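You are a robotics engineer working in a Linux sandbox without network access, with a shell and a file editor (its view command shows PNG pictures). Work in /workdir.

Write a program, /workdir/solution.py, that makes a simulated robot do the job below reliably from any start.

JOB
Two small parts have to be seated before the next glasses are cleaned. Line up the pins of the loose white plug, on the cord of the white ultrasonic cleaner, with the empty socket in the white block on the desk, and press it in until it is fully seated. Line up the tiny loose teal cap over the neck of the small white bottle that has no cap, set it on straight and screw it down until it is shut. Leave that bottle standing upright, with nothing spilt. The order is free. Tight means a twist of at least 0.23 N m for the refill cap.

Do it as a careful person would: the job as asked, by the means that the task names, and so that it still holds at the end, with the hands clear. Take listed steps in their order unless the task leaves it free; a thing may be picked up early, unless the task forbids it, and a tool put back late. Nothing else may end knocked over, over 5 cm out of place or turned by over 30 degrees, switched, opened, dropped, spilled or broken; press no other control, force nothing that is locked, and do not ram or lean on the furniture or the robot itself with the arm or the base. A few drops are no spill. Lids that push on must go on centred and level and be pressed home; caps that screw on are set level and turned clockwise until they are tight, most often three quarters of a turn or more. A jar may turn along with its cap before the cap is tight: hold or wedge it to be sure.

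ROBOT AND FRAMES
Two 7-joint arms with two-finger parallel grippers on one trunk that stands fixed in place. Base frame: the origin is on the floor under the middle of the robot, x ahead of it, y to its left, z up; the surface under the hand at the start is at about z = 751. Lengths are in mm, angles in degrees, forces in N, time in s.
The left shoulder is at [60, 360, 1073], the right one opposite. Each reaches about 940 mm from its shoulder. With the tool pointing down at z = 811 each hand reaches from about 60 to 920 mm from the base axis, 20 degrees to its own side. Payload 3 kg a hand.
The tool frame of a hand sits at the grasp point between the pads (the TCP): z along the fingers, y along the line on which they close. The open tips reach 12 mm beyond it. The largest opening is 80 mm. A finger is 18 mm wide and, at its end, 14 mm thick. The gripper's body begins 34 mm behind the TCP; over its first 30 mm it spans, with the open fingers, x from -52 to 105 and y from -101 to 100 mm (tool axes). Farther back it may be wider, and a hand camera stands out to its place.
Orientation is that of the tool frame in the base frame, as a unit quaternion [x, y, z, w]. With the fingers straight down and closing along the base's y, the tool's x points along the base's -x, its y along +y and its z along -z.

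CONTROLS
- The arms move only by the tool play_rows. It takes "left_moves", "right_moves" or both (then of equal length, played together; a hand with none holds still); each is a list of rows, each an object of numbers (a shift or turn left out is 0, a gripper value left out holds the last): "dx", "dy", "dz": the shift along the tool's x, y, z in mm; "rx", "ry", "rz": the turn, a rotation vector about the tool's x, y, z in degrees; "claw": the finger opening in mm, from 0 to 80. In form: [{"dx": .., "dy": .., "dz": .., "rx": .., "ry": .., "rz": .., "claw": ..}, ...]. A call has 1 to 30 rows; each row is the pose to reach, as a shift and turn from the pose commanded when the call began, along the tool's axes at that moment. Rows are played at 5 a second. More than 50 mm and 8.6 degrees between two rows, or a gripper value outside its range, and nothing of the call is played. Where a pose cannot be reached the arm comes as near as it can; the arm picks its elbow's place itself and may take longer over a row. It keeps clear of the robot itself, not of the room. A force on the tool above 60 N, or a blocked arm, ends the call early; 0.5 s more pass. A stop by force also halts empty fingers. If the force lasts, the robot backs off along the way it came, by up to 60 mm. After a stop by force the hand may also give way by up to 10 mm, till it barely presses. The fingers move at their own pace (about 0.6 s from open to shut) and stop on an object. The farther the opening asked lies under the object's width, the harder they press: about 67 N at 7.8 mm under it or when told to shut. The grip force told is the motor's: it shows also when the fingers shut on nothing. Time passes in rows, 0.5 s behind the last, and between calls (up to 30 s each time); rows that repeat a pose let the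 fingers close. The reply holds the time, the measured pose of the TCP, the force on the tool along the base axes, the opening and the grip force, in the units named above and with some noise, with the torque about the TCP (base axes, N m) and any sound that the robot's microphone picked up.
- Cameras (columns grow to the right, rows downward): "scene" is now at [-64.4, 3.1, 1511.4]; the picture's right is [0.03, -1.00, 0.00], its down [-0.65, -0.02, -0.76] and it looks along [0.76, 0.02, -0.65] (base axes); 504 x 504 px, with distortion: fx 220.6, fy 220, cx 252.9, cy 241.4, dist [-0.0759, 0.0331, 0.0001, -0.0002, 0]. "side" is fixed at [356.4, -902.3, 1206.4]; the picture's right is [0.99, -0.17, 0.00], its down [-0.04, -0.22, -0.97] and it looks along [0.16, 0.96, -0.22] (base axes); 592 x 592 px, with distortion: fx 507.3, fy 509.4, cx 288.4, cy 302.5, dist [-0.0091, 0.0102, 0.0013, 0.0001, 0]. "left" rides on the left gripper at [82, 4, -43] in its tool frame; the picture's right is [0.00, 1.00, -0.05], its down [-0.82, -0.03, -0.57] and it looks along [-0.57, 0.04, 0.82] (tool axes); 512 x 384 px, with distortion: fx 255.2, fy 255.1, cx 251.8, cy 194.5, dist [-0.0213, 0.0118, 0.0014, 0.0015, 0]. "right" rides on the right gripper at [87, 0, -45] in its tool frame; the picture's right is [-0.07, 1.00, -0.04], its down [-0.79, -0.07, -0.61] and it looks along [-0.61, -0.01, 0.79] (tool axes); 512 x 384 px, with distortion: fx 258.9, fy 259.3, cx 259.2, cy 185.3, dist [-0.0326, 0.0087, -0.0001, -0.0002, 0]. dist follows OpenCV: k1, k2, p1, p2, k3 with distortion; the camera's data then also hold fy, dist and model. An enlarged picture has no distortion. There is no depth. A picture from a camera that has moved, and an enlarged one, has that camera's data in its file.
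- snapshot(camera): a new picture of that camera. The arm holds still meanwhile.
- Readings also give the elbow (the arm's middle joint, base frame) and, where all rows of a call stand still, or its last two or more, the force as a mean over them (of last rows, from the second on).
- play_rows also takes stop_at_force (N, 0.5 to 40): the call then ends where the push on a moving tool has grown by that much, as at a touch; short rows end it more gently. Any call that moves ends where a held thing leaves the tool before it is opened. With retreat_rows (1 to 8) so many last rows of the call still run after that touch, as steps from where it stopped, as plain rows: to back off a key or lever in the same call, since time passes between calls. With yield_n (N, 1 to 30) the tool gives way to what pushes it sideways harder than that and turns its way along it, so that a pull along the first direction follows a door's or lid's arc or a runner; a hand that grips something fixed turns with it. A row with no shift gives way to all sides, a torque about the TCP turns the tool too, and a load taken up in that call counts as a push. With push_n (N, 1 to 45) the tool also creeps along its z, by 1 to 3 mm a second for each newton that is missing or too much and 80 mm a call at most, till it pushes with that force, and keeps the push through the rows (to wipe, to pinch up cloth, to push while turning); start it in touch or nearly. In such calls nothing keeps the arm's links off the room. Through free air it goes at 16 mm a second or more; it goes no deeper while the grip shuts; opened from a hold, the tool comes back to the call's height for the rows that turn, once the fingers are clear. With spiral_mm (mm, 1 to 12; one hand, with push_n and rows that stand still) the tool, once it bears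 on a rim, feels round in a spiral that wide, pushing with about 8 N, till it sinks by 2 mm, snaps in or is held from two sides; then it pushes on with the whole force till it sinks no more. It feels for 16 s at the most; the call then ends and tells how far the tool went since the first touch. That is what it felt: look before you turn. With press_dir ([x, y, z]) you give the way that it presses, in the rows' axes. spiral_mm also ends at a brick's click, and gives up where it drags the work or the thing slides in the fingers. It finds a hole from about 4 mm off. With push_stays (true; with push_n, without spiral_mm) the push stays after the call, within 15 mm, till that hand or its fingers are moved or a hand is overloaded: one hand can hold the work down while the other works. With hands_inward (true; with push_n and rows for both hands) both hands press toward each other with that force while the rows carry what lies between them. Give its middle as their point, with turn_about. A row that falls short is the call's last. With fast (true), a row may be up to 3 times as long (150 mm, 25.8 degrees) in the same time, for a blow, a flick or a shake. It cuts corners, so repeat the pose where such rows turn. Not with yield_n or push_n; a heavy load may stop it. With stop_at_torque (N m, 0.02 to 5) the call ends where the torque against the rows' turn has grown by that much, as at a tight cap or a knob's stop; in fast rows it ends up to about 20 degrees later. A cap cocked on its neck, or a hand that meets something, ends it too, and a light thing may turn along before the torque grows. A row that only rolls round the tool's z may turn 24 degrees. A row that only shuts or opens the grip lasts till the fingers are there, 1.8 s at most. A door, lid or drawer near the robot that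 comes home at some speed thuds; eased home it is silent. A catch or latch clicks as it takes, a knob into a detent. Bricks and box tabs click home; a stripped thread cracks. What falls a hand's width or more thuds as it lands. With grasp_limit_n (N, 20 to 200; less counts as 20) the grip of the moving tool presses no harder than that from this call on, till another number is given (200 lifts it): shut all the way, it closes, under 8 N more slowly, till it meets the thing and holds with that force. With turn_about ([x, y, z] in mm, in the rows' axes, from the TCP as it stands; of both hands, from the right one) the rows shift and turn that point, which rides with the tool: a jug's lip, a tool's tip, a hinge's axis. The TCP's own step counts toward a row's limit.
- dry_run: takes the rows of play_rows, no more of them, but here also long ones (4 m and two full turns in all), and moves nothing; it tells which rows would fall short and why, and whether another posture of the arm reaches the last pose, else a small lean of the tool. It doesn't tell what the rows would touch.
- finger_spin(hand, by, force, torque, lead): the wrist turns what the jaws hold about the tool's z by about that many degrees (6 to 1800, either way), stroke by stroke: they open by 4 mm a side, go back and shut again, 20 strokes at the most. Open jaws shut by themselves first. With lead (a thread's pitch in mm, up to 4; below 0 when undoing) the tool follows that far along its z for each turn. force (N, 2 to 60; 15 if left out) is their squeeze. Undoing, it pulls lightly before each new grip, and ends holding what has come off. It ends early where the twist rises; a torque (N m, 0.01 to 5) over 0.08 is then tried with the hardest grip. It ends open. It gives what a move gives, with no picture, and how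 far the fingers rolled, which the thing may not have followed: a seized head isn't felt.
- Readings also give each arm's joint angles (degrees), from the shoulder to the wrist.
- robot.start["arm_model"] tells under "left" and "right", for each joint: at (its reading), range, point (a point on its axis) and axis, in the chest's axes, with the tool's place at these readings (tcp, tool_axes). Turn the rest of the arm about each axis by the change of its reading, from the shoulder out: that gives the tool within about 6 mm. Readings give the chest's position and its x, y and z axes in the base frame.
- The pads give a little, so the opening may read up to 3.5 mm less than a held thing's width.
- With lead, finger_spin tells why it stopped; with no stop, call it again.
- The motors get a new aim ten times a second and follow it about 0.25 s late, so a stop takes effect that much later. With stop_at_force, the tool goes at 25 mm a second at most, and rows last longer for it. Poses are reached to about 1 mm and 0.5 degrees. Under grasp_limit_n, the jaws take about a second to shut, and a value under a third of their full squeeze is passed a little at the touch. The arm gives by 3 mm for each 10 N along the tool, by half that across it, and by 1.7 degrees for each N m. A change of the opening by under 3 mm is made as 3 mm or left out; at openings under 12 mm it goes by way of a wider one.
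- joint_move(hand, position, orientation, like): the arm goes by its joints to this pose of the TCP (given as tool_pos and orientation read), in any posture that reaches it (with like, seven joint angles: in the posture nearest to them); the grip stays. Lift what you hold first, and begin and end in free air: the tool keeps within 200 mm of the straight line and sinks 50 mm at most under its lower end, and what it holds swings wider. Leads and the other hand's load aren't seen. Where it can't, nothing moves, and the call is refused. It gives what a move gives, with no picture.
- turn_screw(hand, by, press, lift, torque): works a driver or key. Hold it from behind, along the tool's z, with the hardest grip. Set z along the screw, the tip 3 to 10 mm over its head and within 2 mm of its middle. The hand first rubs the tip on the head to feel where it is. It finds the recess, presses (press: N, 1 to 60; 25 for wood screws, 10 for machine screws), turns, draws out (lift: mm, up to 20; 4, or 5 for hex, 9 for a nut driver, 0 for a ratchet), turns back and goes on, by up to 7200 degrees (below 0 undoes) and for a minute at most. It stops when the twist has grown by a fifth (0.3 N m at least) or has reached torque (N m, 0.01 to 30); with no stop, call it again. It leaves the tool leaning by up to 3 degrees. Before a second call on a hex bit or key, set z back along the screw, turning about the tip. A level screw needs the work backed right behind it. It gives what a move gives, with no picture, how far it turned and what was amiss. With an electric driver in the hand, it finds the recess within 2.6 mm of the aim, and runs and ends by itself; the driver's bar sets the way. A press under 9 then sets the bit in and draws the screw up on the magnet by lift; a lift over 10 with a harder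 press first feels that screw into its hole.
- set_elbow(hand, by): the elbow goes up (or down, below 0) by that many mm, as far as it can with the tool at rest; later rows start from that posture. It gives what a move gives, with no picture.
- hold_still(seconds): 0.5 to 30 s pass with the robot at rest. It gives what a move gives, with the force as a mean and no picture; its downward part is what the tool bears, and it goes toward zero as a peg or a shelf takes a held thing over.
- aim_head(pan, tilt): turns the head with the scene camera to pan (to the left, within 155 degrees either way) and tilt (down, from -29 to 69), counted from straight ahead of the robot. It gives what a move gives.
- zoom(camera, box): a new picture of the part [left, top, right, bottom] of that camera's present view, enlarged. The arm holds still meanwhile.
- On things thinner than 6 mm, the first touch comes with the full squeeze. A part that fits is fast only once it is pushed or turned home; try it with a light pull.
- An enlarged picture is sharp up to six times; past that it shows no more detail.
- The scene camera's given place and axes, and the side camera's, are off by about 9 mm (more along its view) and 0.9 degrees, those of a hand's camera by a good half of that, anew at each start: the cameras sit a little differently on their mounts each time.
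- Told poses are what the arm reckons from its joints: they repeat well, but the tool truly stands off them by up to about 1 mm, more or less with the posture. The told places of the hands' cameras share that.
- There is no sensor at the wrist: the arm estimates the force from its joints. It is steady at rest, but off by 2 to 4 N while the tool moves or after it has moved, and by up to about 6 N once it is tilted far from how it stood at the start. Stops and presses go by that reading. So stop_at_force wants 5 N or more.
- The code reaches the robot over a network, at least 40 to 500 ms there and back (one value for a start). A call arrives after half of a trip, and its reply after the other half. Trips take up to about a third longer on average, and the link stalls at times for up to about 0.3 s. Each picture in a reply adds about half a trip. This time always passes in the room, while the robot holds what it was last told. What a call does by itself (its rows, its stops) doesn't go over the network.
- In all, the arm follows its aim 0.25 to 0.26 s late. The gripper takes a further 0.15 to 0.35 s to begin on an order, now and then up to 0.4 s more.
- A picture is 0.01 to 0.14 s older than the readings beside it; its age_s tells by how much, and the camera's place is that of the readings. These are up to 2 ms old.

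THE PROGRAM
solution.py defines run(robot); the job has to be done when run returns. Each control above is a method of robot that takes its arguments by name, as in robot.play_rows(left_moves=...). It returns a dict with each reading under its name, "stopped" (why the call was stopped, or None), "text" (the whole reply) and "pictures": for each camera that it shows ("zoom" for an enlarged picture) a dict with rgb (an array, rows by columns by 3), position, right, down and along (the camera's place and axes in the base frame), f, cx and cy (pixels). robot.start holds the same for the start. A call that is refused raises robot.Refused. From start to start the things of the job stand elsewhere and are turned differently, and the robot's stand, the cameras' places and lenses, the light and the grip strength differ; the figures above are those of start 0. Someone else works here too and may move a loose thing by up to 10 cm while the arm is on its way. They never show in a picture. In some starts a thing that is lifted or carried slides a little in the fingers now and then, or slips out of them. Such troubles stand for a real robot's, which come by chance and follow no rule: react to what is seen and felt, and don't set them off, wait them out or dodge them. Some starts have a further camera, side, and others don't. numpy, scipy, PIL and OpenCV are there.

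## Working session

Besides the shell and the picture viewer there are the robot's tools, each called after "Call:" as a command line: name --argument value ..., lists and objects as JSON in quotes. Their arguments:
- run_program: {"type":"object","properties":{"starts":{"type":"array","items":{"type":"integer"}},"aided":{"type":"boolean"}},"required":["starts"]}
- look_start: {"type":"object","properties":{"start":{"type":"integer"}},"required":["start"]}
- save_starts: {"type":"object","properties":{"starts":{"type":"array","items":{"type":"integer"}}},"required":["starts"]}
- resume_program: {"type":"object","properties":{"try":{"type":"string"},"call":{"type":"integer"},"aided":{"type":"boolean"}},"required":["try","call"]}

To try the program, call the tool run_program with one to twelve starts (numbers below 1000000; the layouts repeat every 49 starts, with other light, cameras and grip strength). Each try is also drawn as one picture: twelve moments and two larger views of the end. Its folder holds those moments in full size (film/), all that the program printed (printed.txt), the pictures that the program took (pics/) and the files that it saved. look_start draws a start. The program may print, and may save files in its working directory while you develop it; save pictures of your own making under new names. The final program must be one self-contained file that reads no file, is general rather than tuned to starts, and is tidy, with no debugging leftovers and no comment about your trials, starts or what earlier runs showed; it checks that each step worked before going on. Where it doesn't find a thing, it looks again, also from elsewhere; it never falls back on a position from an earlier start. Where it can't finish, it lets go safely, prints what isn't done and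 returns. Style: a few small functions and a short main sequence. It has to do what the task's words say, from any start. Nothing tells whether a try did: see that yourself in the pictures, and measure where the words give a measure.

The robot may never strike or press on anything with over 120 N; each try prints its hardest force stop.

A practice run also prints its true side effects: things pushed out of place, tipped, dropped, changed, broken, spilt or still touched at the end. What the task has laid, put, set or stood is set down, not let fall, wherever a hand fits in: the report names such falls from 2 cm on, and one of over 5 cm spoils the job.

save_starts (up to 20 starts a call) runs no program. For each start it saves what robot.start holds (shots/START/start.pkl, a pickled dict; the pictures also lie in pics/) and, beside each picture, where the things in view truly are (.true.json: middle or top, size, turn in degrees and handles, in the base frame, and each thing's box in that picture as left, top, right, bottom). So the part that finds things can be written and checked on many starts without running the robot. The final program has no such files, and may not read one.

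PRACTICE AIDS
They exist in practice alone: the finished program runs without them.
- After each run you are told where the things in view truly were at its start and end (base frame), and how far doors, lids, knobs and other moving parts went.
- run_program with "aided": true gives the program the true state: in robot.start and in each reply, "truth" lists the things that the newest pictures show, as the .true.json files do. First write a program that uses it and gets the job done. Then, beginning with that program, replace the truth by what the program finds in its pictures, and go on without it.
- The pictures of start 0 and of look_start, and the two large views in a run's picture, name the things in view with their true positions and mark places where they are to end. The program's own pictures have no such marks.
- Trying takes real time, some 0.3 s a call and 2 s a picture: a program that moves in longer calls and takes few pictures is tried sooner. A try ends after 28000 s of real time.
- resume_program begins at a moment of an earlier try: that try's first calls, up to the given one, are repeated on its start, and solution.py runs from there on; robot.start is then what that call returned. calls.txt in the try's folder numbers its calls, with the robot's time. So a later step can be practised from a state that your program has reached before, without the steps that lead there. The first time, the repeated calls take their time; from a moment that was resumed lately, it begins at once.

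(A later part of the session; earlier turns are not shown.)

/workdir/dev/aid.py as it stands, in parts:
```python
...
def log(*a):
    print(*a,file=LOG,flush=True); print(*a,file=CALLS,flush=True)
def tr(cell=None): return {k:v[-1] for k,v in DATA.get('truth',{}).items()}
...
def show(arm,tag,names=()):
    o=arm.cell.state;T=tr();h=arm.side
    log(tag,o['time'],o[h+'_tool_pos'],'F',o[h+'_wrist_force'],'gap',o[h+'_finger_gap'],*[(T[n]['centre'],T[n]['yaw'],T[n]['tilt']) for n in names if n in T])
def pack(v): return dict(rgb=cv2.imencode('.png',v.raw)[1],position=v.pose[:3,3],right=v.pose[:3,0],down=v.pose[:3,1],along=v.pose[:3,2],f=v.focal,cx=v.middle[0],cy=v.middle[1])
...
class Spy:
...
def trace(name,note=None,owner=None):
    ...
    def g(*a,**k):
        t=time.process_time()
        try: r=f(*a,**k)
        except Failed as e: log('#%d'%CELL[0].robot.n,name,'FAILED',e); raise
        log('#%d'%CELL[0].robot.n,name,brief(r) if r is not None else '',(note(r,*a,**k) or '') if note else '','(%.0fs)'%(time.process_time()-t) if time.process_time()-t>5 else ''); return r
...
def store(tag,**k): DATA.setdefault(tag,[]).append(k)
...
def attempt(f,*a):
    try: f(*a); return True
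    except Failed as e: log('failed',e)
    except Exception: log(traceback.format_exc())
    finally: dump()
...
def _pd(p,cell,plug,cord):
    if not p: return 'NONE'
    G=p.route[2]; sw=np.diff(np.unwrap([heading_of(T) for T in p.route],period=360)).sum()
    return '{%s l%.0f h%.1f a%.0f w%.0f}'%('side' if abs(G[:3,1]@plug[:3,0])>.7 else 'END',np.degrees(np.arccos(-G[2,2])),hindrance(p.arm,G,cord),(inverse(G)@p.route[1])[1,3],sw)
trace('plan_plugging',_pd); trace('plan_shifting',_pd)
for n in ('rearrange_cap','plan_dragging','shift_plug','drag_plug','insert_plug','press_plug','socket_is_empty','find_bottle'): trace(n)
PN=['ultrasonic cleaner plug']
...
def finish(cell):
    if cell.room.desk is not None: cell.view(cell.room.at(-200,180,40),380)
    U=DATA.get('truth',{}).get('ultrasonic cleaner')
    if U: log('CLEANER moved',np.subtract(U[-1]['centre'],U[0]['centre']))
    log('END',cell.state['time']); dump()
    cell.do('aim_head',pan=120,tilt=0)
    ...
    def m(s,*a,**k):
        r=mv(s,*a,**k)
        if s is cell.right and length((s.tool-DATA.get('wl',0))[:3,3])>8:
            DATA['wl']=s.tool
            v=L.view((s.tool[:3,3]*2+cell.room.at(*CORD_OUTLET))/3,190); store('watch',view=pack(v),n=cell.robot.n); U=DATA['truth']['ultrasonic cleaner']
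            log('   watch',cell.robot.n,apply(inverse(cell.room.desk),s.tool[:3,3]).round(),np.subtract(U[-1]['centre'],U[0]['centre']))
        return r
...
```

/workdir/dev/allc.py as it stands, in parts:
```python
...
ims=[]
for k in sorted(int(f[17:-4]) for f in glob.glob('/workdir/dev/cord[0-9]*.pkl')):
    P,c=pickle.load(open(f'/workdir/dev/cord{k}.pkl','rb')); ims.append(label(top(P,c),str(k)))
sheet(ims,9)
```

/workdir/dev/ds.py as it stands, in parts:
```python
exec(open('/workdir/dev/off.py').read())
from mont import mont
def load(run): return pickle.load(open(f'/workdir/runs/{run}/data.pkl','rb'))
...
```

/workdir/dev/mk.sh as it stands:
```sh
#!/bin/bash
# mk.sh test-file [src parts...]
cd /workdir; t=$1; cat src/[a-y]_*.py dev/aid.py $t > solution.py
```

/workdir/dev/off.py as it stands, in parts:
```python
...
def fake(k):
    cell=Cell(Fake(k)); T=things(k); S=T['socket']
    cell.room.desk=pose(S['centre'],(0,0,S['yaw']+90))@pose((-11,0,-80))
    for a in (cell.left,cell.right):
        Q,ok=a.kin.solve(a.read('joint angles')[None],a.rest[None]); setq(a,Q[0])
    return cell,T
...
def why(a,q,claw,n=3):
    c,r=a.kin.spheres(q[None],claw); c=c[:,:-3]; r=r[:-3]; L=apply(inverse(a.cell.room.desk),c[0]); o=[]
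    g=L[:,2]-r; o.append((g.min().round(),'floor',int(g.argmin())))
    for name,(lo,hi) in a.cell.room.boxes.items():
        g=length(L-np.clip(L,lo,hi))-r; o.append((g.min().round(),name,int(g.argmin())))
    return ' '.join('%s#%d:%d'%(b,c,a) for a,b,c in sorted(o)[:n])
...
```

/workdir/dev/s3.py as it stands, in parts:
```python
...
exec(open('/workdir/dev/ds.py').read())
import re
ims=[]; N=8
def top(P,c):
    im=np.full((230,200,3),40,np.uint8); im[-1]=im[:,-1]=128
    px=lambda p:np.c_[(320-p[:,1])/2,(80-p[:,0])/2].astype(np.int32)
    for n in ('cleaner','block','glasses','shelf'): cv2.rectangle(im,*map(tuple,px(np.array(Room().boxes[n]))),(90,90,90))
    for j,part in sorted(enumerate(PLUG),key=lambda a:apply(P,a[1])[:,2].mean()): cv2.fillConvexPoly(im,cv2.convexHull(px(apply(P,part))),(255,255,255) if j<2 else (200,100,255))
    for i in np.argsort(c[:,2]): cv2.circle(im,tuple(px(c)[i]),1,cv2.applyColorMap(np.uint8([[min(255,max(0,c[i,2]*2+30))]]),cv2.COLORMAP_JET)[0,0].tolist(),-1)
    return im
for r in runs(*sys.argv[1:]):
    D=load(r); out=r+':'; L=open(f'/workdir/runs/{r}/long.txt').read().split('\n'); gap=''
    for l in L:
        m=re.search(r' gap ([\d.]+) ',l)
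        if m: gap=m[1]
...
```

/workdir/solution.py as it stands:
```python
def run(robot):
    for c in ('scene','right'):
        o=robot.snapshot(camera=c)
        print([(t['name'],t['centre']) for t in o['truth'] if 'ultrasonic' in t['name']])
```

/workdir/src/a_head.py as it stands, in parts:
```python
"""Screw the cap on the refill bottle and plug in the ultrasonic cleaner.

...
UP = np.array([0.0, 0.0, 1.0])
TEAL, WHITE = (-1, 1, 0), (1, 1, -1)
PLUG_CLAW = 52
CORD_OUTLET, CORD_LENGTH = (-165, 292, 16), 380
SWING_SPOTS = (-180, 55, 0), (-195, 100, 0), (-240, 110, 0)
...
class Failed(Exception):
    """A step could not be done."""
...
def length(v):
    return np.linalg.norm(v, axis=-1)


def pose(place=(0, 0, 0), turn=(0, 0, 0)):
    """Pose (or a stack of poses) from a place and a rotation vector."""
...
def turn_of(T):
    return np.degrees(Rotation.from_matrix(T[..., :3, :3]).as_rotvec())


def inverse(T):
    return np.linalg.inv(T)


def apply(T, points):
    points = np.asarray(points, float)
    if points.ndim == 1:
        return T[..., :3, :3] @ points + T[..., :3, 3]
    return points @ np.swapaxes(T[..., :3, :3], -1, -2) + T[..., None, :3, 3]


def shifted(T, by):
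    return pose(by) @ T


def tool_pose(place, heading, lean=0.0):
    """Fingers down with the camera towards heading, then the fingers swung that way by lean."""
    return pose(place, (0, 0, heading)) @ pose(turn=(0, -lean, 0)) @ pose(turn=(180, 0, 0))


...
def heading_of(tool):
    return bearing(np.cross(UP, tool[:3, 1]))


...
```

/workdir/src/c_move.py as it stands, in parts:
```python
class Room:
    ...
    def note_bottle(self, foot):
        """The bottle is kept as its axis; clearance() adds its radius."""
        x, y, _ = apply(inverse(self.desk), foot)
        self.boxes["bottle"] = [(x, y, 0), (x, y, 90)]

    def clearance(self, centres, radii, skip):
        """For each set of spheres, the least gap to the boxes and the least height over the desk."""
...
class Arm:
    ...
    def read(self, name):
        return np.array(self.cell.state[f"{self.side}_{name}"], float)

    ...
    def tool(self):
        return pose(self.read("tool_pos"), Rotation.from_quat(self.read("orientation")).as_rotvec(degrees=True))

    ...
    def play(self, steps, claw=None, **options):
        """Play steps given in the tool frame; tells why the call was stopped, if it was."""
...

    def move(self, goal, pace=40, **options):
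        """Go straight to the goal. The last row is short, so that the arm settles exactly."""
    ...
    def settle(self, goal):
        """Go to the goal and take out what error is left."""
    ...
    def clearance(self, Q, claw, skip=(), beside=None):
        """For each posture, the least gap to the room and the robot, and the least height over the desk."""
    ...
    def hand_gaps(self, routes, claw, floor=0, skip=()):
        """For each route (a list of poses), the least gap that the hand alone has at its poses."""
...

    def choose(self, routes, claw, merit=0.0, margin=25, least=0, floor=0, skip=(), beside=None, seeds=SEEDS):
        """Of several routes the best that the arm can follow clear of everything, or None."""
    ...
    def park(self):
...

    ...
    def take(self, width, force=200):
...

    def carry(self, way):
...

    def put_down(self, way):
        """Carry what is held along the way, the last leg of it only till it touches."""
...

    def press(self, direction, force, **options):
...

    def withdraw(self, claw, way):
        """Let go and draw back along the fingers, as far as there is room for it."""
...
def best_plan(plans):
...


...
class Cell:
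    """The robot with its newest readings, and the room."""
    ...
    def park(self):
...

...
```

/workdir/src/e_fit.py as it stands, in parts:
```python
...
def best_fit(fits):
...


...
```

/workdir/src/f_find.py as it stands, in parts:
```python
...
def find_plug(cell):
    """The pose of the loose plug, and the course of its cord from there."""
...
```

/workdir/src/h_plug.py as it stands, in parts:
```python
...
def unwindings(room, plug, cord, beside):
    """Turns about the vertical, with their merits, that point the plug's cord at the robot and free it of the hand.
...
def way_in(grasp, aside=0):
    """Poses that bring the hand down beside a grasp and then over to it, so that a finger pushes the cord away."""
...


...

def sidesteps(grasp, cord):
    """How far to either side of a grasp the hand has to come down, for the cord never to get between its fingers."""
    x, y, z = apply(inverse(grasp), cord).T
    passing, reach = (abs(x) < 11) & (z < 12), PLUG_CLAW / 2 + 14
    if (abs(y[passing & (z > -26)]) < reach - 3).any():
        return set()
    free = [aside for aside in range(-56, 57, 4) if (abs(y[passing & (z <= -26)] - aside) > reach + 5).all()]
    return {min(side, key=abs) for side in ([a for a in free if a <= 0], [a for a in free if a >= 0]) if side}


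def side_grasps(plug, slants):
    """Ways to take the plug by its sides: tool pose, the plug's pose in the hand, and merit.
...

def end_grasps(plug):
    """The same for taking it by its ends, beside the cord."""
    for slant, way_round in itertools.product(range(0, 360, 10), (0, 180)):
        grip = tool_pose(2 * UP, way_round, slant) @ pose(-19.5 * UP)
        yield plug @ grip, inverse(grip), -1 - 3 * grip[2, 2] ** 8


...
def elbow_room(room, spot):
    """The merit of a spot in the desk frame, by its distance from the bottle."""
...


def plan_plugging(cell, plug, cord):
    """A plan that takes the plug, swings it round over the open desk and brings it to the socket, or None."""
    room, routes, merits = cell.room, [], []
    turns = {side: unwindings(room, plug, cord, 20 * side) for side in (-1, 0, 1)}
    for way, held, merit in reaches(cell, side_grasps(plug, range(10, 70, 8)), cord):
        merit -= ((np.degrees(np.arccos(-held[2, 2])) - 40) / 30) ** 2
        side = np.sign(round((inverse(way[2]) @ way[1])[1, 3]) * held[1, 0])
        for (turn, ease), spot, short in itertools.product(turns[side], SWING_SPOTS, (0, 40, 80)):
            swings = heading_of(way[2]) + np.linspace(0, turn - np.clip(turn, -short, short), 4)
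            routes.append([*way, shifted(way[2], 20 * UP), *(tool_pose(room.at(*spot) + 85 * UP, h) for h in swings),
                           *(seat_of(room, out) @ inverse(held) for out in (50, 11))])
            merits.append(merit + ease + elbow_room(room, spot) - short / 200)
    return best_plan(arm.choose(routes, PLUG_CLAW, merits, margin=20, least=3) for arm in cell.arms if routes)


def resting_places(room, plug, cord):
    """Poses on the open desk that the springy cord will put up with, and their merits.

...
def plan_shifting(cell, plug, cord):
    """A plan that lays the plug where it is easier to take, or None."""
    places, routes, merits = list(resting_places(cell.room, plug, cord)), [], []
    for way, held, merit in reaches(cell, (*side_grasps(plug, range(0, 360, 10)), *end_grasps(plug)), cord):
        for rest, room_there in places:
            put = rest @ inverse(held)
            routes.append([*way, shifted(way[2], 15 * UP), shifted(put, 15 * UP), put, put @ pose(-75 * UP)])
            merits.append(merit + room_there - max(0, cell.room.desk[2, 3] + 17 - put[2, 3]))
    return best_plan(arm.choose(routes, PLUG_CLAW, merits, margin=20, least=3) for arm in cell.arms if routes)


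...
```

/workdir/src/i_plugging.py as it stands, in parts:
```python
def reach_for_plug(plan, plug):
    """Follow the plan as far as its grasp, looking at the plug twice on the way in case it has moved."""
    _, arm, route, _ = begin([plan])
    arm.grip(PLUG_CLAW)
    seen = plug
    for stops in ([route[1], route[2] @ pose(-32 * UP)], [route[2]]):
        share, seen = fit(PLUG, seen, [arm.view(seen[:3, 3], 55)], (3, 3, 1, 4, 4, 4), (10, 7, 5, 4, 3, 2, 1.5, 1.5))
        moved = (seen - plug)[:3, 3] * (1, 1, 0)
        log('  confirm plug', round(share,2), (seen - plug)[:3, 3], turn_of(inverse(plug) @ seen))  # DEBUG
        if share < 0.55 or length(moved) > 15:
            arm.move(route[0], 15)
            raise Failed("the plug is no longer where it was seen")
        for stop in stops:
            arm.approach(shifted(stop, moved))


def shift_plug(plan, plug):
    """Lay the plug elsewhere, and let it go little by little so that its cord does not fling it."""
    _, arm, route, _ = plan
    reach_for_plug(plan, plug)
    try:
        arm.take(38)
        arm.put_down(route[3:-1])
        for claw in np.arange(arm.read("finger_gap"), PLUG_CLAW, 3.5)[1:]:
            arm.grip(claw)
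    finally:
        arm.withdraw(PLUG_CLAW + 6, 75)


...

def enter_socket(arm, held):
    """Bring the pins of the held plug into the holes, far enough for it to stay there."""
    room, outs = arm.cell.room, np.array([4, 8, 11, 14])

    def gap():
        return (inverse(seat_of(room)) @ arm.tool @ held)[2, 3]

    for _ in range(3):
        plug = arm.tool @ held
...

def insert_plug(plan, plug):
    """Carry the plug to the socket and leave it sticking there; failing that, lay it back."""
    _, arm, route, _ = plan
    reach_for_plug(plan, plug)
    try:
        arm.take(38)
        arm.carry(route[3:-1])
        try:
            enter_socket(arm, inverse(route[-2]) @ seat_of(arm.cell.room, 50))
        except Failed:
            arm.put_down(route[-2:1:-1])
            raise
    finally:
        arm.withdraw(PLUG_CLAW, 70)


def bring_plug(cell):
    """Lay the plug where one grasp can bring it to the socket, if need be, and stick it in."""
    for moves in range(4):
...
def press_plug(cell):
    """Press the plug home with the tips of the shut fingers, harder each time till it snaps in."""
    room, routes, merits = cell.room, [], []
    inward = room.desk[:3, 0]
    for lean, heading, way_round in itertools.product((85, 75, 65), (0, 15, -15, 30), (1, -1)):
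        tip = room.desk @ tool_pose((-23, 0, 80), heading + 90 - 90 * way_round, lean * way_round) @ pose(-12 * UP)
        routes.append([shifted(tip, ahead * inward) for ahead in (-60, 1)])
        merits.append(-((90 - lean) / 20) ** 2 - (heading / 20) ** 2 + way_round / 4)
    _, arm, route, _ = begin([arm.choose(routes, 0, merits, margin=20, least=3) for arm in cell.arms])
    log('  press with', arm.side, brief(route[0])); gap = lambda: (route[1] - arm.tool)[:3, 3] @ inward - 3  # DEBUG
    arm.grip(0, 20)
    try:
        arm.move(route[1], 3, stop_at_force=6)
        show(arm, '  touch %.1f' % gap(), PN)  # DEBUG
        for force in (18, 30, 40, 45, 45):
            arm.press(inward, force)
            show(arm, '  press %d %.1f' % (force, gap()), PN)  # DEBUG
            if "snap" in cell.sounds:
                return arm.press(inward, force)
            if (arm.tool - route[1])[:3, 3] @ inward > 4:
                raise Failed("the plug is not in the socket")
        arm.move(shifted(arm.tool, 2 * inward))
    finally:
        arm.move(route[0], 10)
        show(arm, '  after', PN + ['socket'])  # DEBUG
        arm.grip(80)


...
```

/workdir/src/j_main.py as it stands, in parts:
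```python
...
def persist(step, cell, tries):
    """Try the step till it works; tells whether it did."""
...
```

View /tmp/m.png

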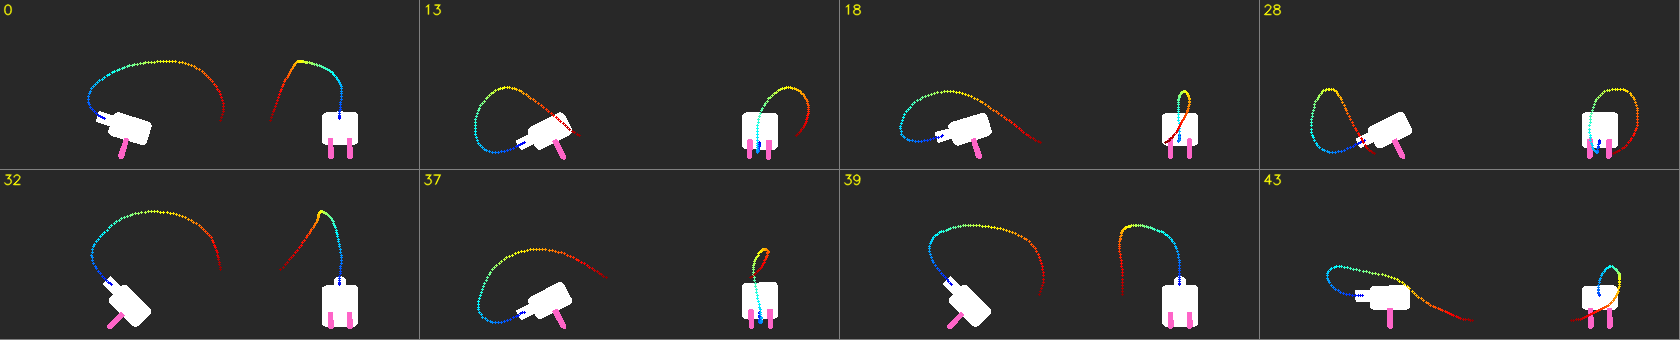

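```bash
cd /workdir && cp -r src src_bak_052 && python - <<'E'
import re
def sub(f,a,b):
    s=open(f).read(); assert s.count(a)==1,(f,a,s.count(a)); open(f,'w').write(s.replace(a,b))
def func(f,name,new):
    s=open(f).read(); m=re.search(r'^def %s\(.*?(?=^\S|\Z)'%name,s[:],re.S|re.M); 
    i=s.index('def %s('%name); m=re.compile(r'\n\n\n(?=\S)|\n*\Z').search(s,i); open(f,'w').write(s[:i]+new.strip('\n')+s[m.start():])
open('/workdir/dev/ed.py','w').write('''import re
def sub(f,a,b):
    f='/workdir/src/'+f if '/' not in f else f
    s=open(f).read(); assert s.count(a)==1,(f,a,s.count(a)); open(f,'w').write(s.replace(a,b))
def func(f,name,new):
    f='/workdir/src/'+f if '/' not in f else f
    s=open(f).read(); i=s.index('def %s('%name); m=re.compile(r'\\n\\n\\n(?=\\S)|\\n*\\Z').search(s,i); open(f,'w').write(s[:i]+new.strip('\\n')+s[m.start():])
''')
E
python - <<'E'
exec(open('/workdir/dev/ed.py').read())
H='h_plug.py'; I='i_plugging.py'
sub('a_head.py','PLUG_CLAW = 52\n','PLUG_WIDTH, SLEEVE_WIDTH, PLAY = 38, 10, 14\nPLUG_CLAW = PLUG_WIDTH + PLAY\n')
func(H,'seat_of','''
def seat_of(room, spin):
    """The plug's pose in the socket: cord down with a spin of 0, cord up with 180."""
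    return room.desk @ pose((-11.5, 0, 80), (0, 0, -90)) @ pose(turn=(90, 0, 0)) @ pose(turn=spin * UP)
''')
func(H,'hindrance','''
def width_at(grasp, plug):
    """The plug's width between the fingers: that of its body, or of the sleeve round its cord."""
    return SLEEVE_WIDTH if (inverse(plug) @ grasp)[1, 3] < -25 else PLUG_WIDTH


def hindrance(arm, grasp, cord, claw):
    """How badly the hand gets into the cord, or its fingertips into other things, on the way to a grasp."""
    tips = apply(grasp, [(0, side * (claw / 2 + 7), 2) for side in (1, -1)])
    swept = np.concatenate([apply(inverse(grasp), cord) + back * UP for back in range(0, 100, 6)])
    depths = (arm.kin.hand[:, 3] + 5 - cdist(swept, arm.kin.hand[:, :3])).reshape(17, -1).max(1)
    return depths.clip(0).sum() / 40 + max(0, 4 - np.min(arm.cell.room.clearance(tips[None], 11, ())))
''')
func(H,'sidesteps','''
def sidesteps(grasp, cord, claw):
    """How far to either side of a grasp the hand has to come down, for the cord never to get between its fingers."""
    x, y, z = apply(inverse(grasp), cord[12:]).T
    passing, reach = (abs(x) < 11) & (z < 12), claw / 2 + 14
    if (abs(y[passing & (z > -26)]) < reach - 3).any():
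        return set()
    free = [aside for aside in range(-24, 25, 4) if (abs(y[passing & (z <= -26)] - aside) > reach + 3).all()]
    return {min(side, key=abs) for side in ([a for a in free if a <= 0], [a for a in free if a >= 0]) if side}
''')
sub(H,'def end_grasps(plug):','''def sleeve_grasps(plug):
    """The same for taking it by the round sleeve of its cord, which can be done from beside an arch of the cord."""
    for roll, slant, way_round in itertools.product(range(-70, 71, 7), (0, -15, -30, -45), (1, -1)):
        grip = pose((0, slant / 20 - 31, 2), (0, roll, 0)) @ tool_pose((0, 0, 0), 90 * way_round, -slant * way_round)
        yield plug @ grip @ pose(-4 * UP), inverse(grip @ pose(-4 * UP)), -1.5


def end_grasps(plug):''')
func(H,'reaches','''
def reaches(cell, grasps, plug, cord):
    """The same for those of the grasps that keep clear of the cord, with the way in for the tool pose."""
    for grasp, held, merit in grasps:
        claw = width_at(grasp, plug) + PLAY
        if grasp[2, 2] < 0 and cell.right.hand_gaps([[grasp]], claw)[0] > 3:
            for aside in sidesteps(grasp, cord, claw):
                yield way_in(grasp, aside), held, merit - hindrance(cell.right, grasp, cord, claw) - (aside / 14) ** 2
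''')
func(H,'plan_plugging','''
def plan_plugging(cell, plug, cord):
    """A plan that takes the plug, swings it round over the open desk and brings it to the socket, or None."""
    room, routes, merits = cell.room, [], []
    turns = {side: unwindings(room, plug, cord, 20 * side) for side in (-1, 0, 1)}
    ways_round = {0: side_grasps(plug, range(10, 70, 8)), 180: (*side_grasps(plug, range(-48, 9, 8)), *sleeve_grasps(plug))}
    for spin, grasps in ways_round.items():
        for way, held, merit in reaches(cell, grasps, plug, cord):
            ends = [seat_of(room, spin) @ pose(out * UP) @ inverse(held) for out in (50, 11)]
            merit -= 3 * (ends[0][2, 2] + 0.6) ** 2 + spin / 400
            side = np.sign(round(apply(inverse(plug) @ way[1], -20 * UP)[0] / 24))
            for (turn, ease), spot, short in itertools.product(turns[side], SWING_SPOTS, (0, 40, 80)):
                swings = heading_of(way[2]) + np.linspace(0, turn - spin - np.clip(turn - spin, -short, short), 4)
                routes.append([*way, shifted(way[2], 20 * UP), *(tool_pose(room.at(*spot) + 85 * UP, h) for h in swings), *ends])
                merits.append(merit + ease + elbow_room(room, spot) - short / 200 - abs(turn - spin) / 400)
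    return best_plan(arm.choose(routes, 44, merits, margin=20, least=3) for arm in cell.arms if routes)
''')
sub(H,'*end_grasps(plug)), cord):','*end_grasps(plug)), plug, cord):')
sub(I,'''    arm.grip(PLUG_CLAW)
    seen = plug''','''    arm.grip(width_at(route[2], plug) + PLAY)
    seen = plug''')
sub(I,'''        arm.take(38)
        arm.put_down''','''        arm.take(PLUG_WIDTH)
        arm.put_down''')
func(I,'enter_socket','''
def plug_in_hand(arm, held):
    """The plug's pose in the hand, by a look at it."""
    plug = arm.tool @ held
    view = arm.view(plug[:3, 3], 42)
    guesses = [arm.tool @ pose(turn=(0, pitch, 0)) @ held @ pose(turn=(0, roll, 0))
               for pitch in (0, 15, -15) for roll in (0, 12, -12, 25, -25)]
    share, seen = best_fit(fit(PLUG, guess, [view], (1, 3, 3, 5, 4, 1), (6, 5, 4, 3, 2, 1.5, 1.2, 1)) for guess in guesses)
    d = inverse(plug) @ seen; log('  in hand', round(share,2), d[:3, 3], turn_of(d)); store('hand', view=pack(view), plug=plug, seen=seen, truth=tr().get(PN[0]), gap=arm.read('finger_gap'), tool=arm.tool)  # DEBUG
    return inverse(arm.tool) @ seen


def enter_socket(arm, held, seat):
    """Bring the pins of the held plug into the holes, far enough for it to stay there."""
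    inward, outs = -seat[:3, 2], np.array([4, 8, 11, 14])

    def gap():
        return (inverse(seat) @ arm.tool @ held)[2, 3]

    for _ in range(3):
        held = plug_in_hand(arm, held)
        plan = arm.choose([[seat @ pose(k * UP) @ inverse(held) for k in (50, 27, out)] for out in outs], 44, -outs / 2, seeds=())
        if not plan:
            raise Failed("the plug has turned in the fingers")
        ready, near, home = plan.route
        arm.settle(near)
        show(arm, '  near', PN + ['socket'])  # DEBUG
        arm.move(home, 2, stop_at_force=8)
        show(arm, '  touch %.1f' % gap(), PN)  # DEBUG
        if gap() > 15.5:
            arm.press(inward, 15, spiral_mm=5)
            show(arm, '  spiral %.1f' % gap(), PN)  # DEBUG
        if gap() < 15.5:
            arm.move(shifted(arm.tool, (home - arm.tool)[:3, 3] @ inward * inward), 2, stop_at_force=15)
            show(arm, '  in %.1f' % gap(), PN)  # DEBUG
            return
        arm.carry([ready])
    raise Failed("the pins did not find the holes")
''')
func(I,'insert_plug','''
def insert_plug(plan, plug):
    """Carry the plug to the socket and leave it sticking there; failing that, lay it back."""
    _, arm, route, _ = plan
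    width = width_at(route[2], plug)
    seat = seat_of(arm.cell.room, 0 if (route[-1] @ inverse(route[2]) @ plug)[2, 1] > 0 else 180)
    reach_for_plug(plan, plug)
    try:
        arm.take(width)
        arm.carry(route[3:-1])
        try:
            enter_socket(arm, inverse(route[-2]) @ seat @ pose(50 * UP), seat)
        except Failed:
            arm.put_down(route[-2:1:-1])
            raise
    finally:
        arm.withdraw(width + PLAY, 70)
''')
sub(I,'''        for force in (18, 30, 40, 45, 45):
            arm.press(inward, force)
            show(arm, '  press %d %.1f' % (force, gap()), PN)  # DEBUG
            if "snap" in cell.sounds:
                return arm.press(inward, force)
            if (arm.tool - route[1])[:3, 3] @ inward > 4:
                raise Failed("the plug is not in the socket")
        arm.move(shifted(arm.tool, 2 * inward))
''','''        for _ in range(40):
            stopped = arm.play([pose(1.3 * inward @ arm.tool[:3, :3])])
            show(arm, '  press %.1f' % gap(), PN)  # DEBUG
            if stopped or -arm.read("wrist_force") @ inward > (30 if "snap" in cell.sounds else 50):
                return
            if (arm.tool - route[1])[:3, 3] @ inward > 4:
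                raise Failed("the plug is not in the socket")
''')
sub(I,'harder each time till it snaps in','in small steps till it has snapped in')
A='/workdir/dev/aid.py'
sub(A,"""    return '{%s l%.0f h%.1f a%.0f w%.0f}'%('side' if abs(G[:3,1]@plug[:3,0])>.7 else 'END',np.degrees(np.arccos(-G[2,2])),hindrance(p.arm,G,cord),(inverse(G)@p.route[1])[1,3],sw)""",
"""    w=width_at(G,plug); up=len(p.route)>8 and (p.route[-1]@inverse(G)@plug)[2,1]<0; g=inverse(plug)@G
    return '{%s%s l%.0f r%.0f h%.1f a%.0f w%.0f}'%('SLV' if w<20 else 'side' if abs(G[:3,1]@plug[:3,0])>.7 else 'END','^'*int(up),np.degrees(np.arccos(-G[2,2])),np.degrees(np.arctan2(-g[0,2],-g[2,2])),hindrance(p.arm,G,cord,w+PLAY),(inverse(G)@p.route[1])[1,3],sw)""")
E
cat > dev/a.py <<'E'
exec(open('/workdir/dev/off.py').read())
src=open('/workdir/dev/aid.py').read(); exec(src[src.index('def _pd'):src.index("trace('plan_plugging'")])
ks=[int(a) for a in sys.argv[1:]] or sorted(int(f[17:-4]) for f in glob.glob('/workdir/dev/cord[0-9]*.pkl'))
def desc(p,cord,plug):
    if not p: return 'NONE'
    a=p.arm; g,h=a.clearance(p.postures,44); i=int(np.minimum(g,h).argmin())
    return '%.1f %s %s [%d %s]'%(p.worth,a.side[0],_pd(p,0,plug,cord),i,why(a,p.postures[i],44,1))
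for k in ks:
    cell,T=fake(k); room=cell.room; room.note_bottle(np.array(T['refill bottle']['centre']))
    P,c=pickle.load(open(f'/workdir/dev/cord{k}.pkl','rb')); plug=room.desk@P; cord=apply(room.desk,c)
    t=time.time(); p=plan_plugging(cell,plug,cord); t1=time.time()-t
    out='%d D %s %.0fs'%(k,desc(p,cord,plug),t1)
    if (not p or p.worth<0) and os.environ.get('S'):
        t=time.time(); p=plan_shifting(cell,plug,cord); out+=' | S %s %s %.0fs'%(desc(p,cord,plug),p and apply(inverse(room.desk),p.route[-2][:3,3]).round(),time.time()-t)
    print(out,flush=True)
E
export OMP_NUM_THREADS=1 OPENBLAS_NUM_THREADS=1; (python dev/a.py 0 1 3 4 8 9 13 17 18 20 22 23 28 32 > /tmp/o1 &  python dev/a.py 33 34 35 36 37 38 39 40 42 43 44 45 46 48 > /tmp/o2; wait); cat /tmp/o1 /tmp/o2
```

```text
0 D -2.8 r {side l60 r24 h2.3 a0 w74} [2 floor#20:11] 7s
1 D NONE 0s
3 D 1.2 r {side l1 r0 h0.0 a0 w249} [6 shelf end#26:29] 3s
4 D 0.3 r {side l29 r18 h0.0 a-0 w-240} [9 block#20:15] 1s
8 D NONE 0s
9 D 1.1 r {side l6 r-0 h0.0 a0 w62} [4 shelf end#26:21] 8s
13 D -0.3 r {side^ l27 r5 h0.4 a4 w117} [2 floor#22:20] 5s
17 D 0.3 r {side^ l33 r0 h0.0 a-0 w-12} [2 floor#10:13] 9s
18 D -3.1 l {SLV^ l52 r-21 h0.2 a-20 w154} [2 floor#18:9] 2s
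20 D 0.5 r {side l56 r13 h0.0 a0 w-242} [2 floor#20:15] 11s
22 D 1.7 l {side l8 r2 h0.0 a0 w-241} [9 shelf#30:21] 2s
23 D NONE 3s
28 D 0.2 r {side^ l26 r-5 h0.0 a0 w129} [0 shelf end#11:17] 4s
32 D -2.8 r {SLV^ l31 r35 h1.4 a-0 w-131} [9 block#0:9] 6s
33 D NONE 1s
34 D -0.0 r {side l40 r17 h0.0 a0 w-203} [3 shelf#27:6] 1s
35 D 1.5 r {side l33 r-10 h0.0 a0 w-216} [2 cleaner#2:21] 9s
36 D -3.3 r {SLV^ l40 r-42 h1.3 a-0 w183} [2 floor#22:3] 1s
37 D -6.4 r {SLV^ l44 r14 h1.7 a16 w-182} [8 floor#22:8] 2s
38 D 2.3 l {side l2 r0 h0.0 a0 w-153} [5 shelf end#24:30] 2s
39 D -1.2 r {SLV^ l22 r21 h0.5 a-0 w-136} [9 block#0:20] 4s
40 D 0.8 r {side l34 r0 h0.0 a-0 w-165} [8 floor#22:17] 12s
42 D 1.2 r {side l26 r-7 h0.0 a0 w-120} [1 cleaner#19:17] 2s
43 D -1.4 r {SLV^ l46 r-35 h0.0 a-0 w186} [2 floor#10:5] 4s
44 D NONE 0s
45 D NONE 0s
46 D -0.6 r {side l38 r-29 h0.0 a0 w-176} [9 block#18:8] 3s
48 D 1.1 r {side l35 r-8 h0.0 a0 w-182} [2 cleaner#2:16] 13s
```

```bash
cd /workdir && python - <<'E'
exec(open('/workdir/dev/ed.py').read())
func('/workdir/dev/aid.py','watch','''
@contextlib.contextmanager
def watch(cell,plan,side=112,slope=25):
    """debug: the left camera watches every move of the right arm"""
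    L=cell.left; rest=L.rest; mv=Arm.move
    def m(s,*a,**k):
        r=mv(s,*a,**k)
        if s is cell.right and length((s.tool-DATA.get('wl',0))[:3,3])>21:
            DATA['wl']=s.tool
            v=L.view((s.tool[:3,3]*3+cell.room.at(*CORD_OUTLET))/4,150); store('watch',view=pack(v),n=cell.robot.n); U=DATA['truth']['ultrasonic cleaner']
            log('   watch',cell.robot.n,apply(inverse(cell.room.desk),s.tool[:3,3]).round(),np.subtract(U[-1]['centre'],U[0]['centre']))
        return r
    if plan.arm is cell.right and L.aim(cell.room.at(-130,100,60),side,slope,560): L.rest=L.tool; Arm.move=m
    try: yield
    finally: Arm.move=mv; L.rest=rest
''')
E
cat > dev/t8.py <<'E'
def bring_plug(cell):
    plug, cord = find_plug(cell)
    cell.right.park()
    direct = plan_plugging(cell, plug, cord)
    if not direct: raise Failed('no plan')
    with watch(cell,direct): insert_plug(direct, plug)
def run(robot):
    cell=Cell(robot)
    attempt(lambda: persist(survey,cell,2) and persist(plug_in,cell,2))
    attempt(cell.park); finish(cell)
E
dev/mk.sh dev/t8.py
```

```text
(no output)
```

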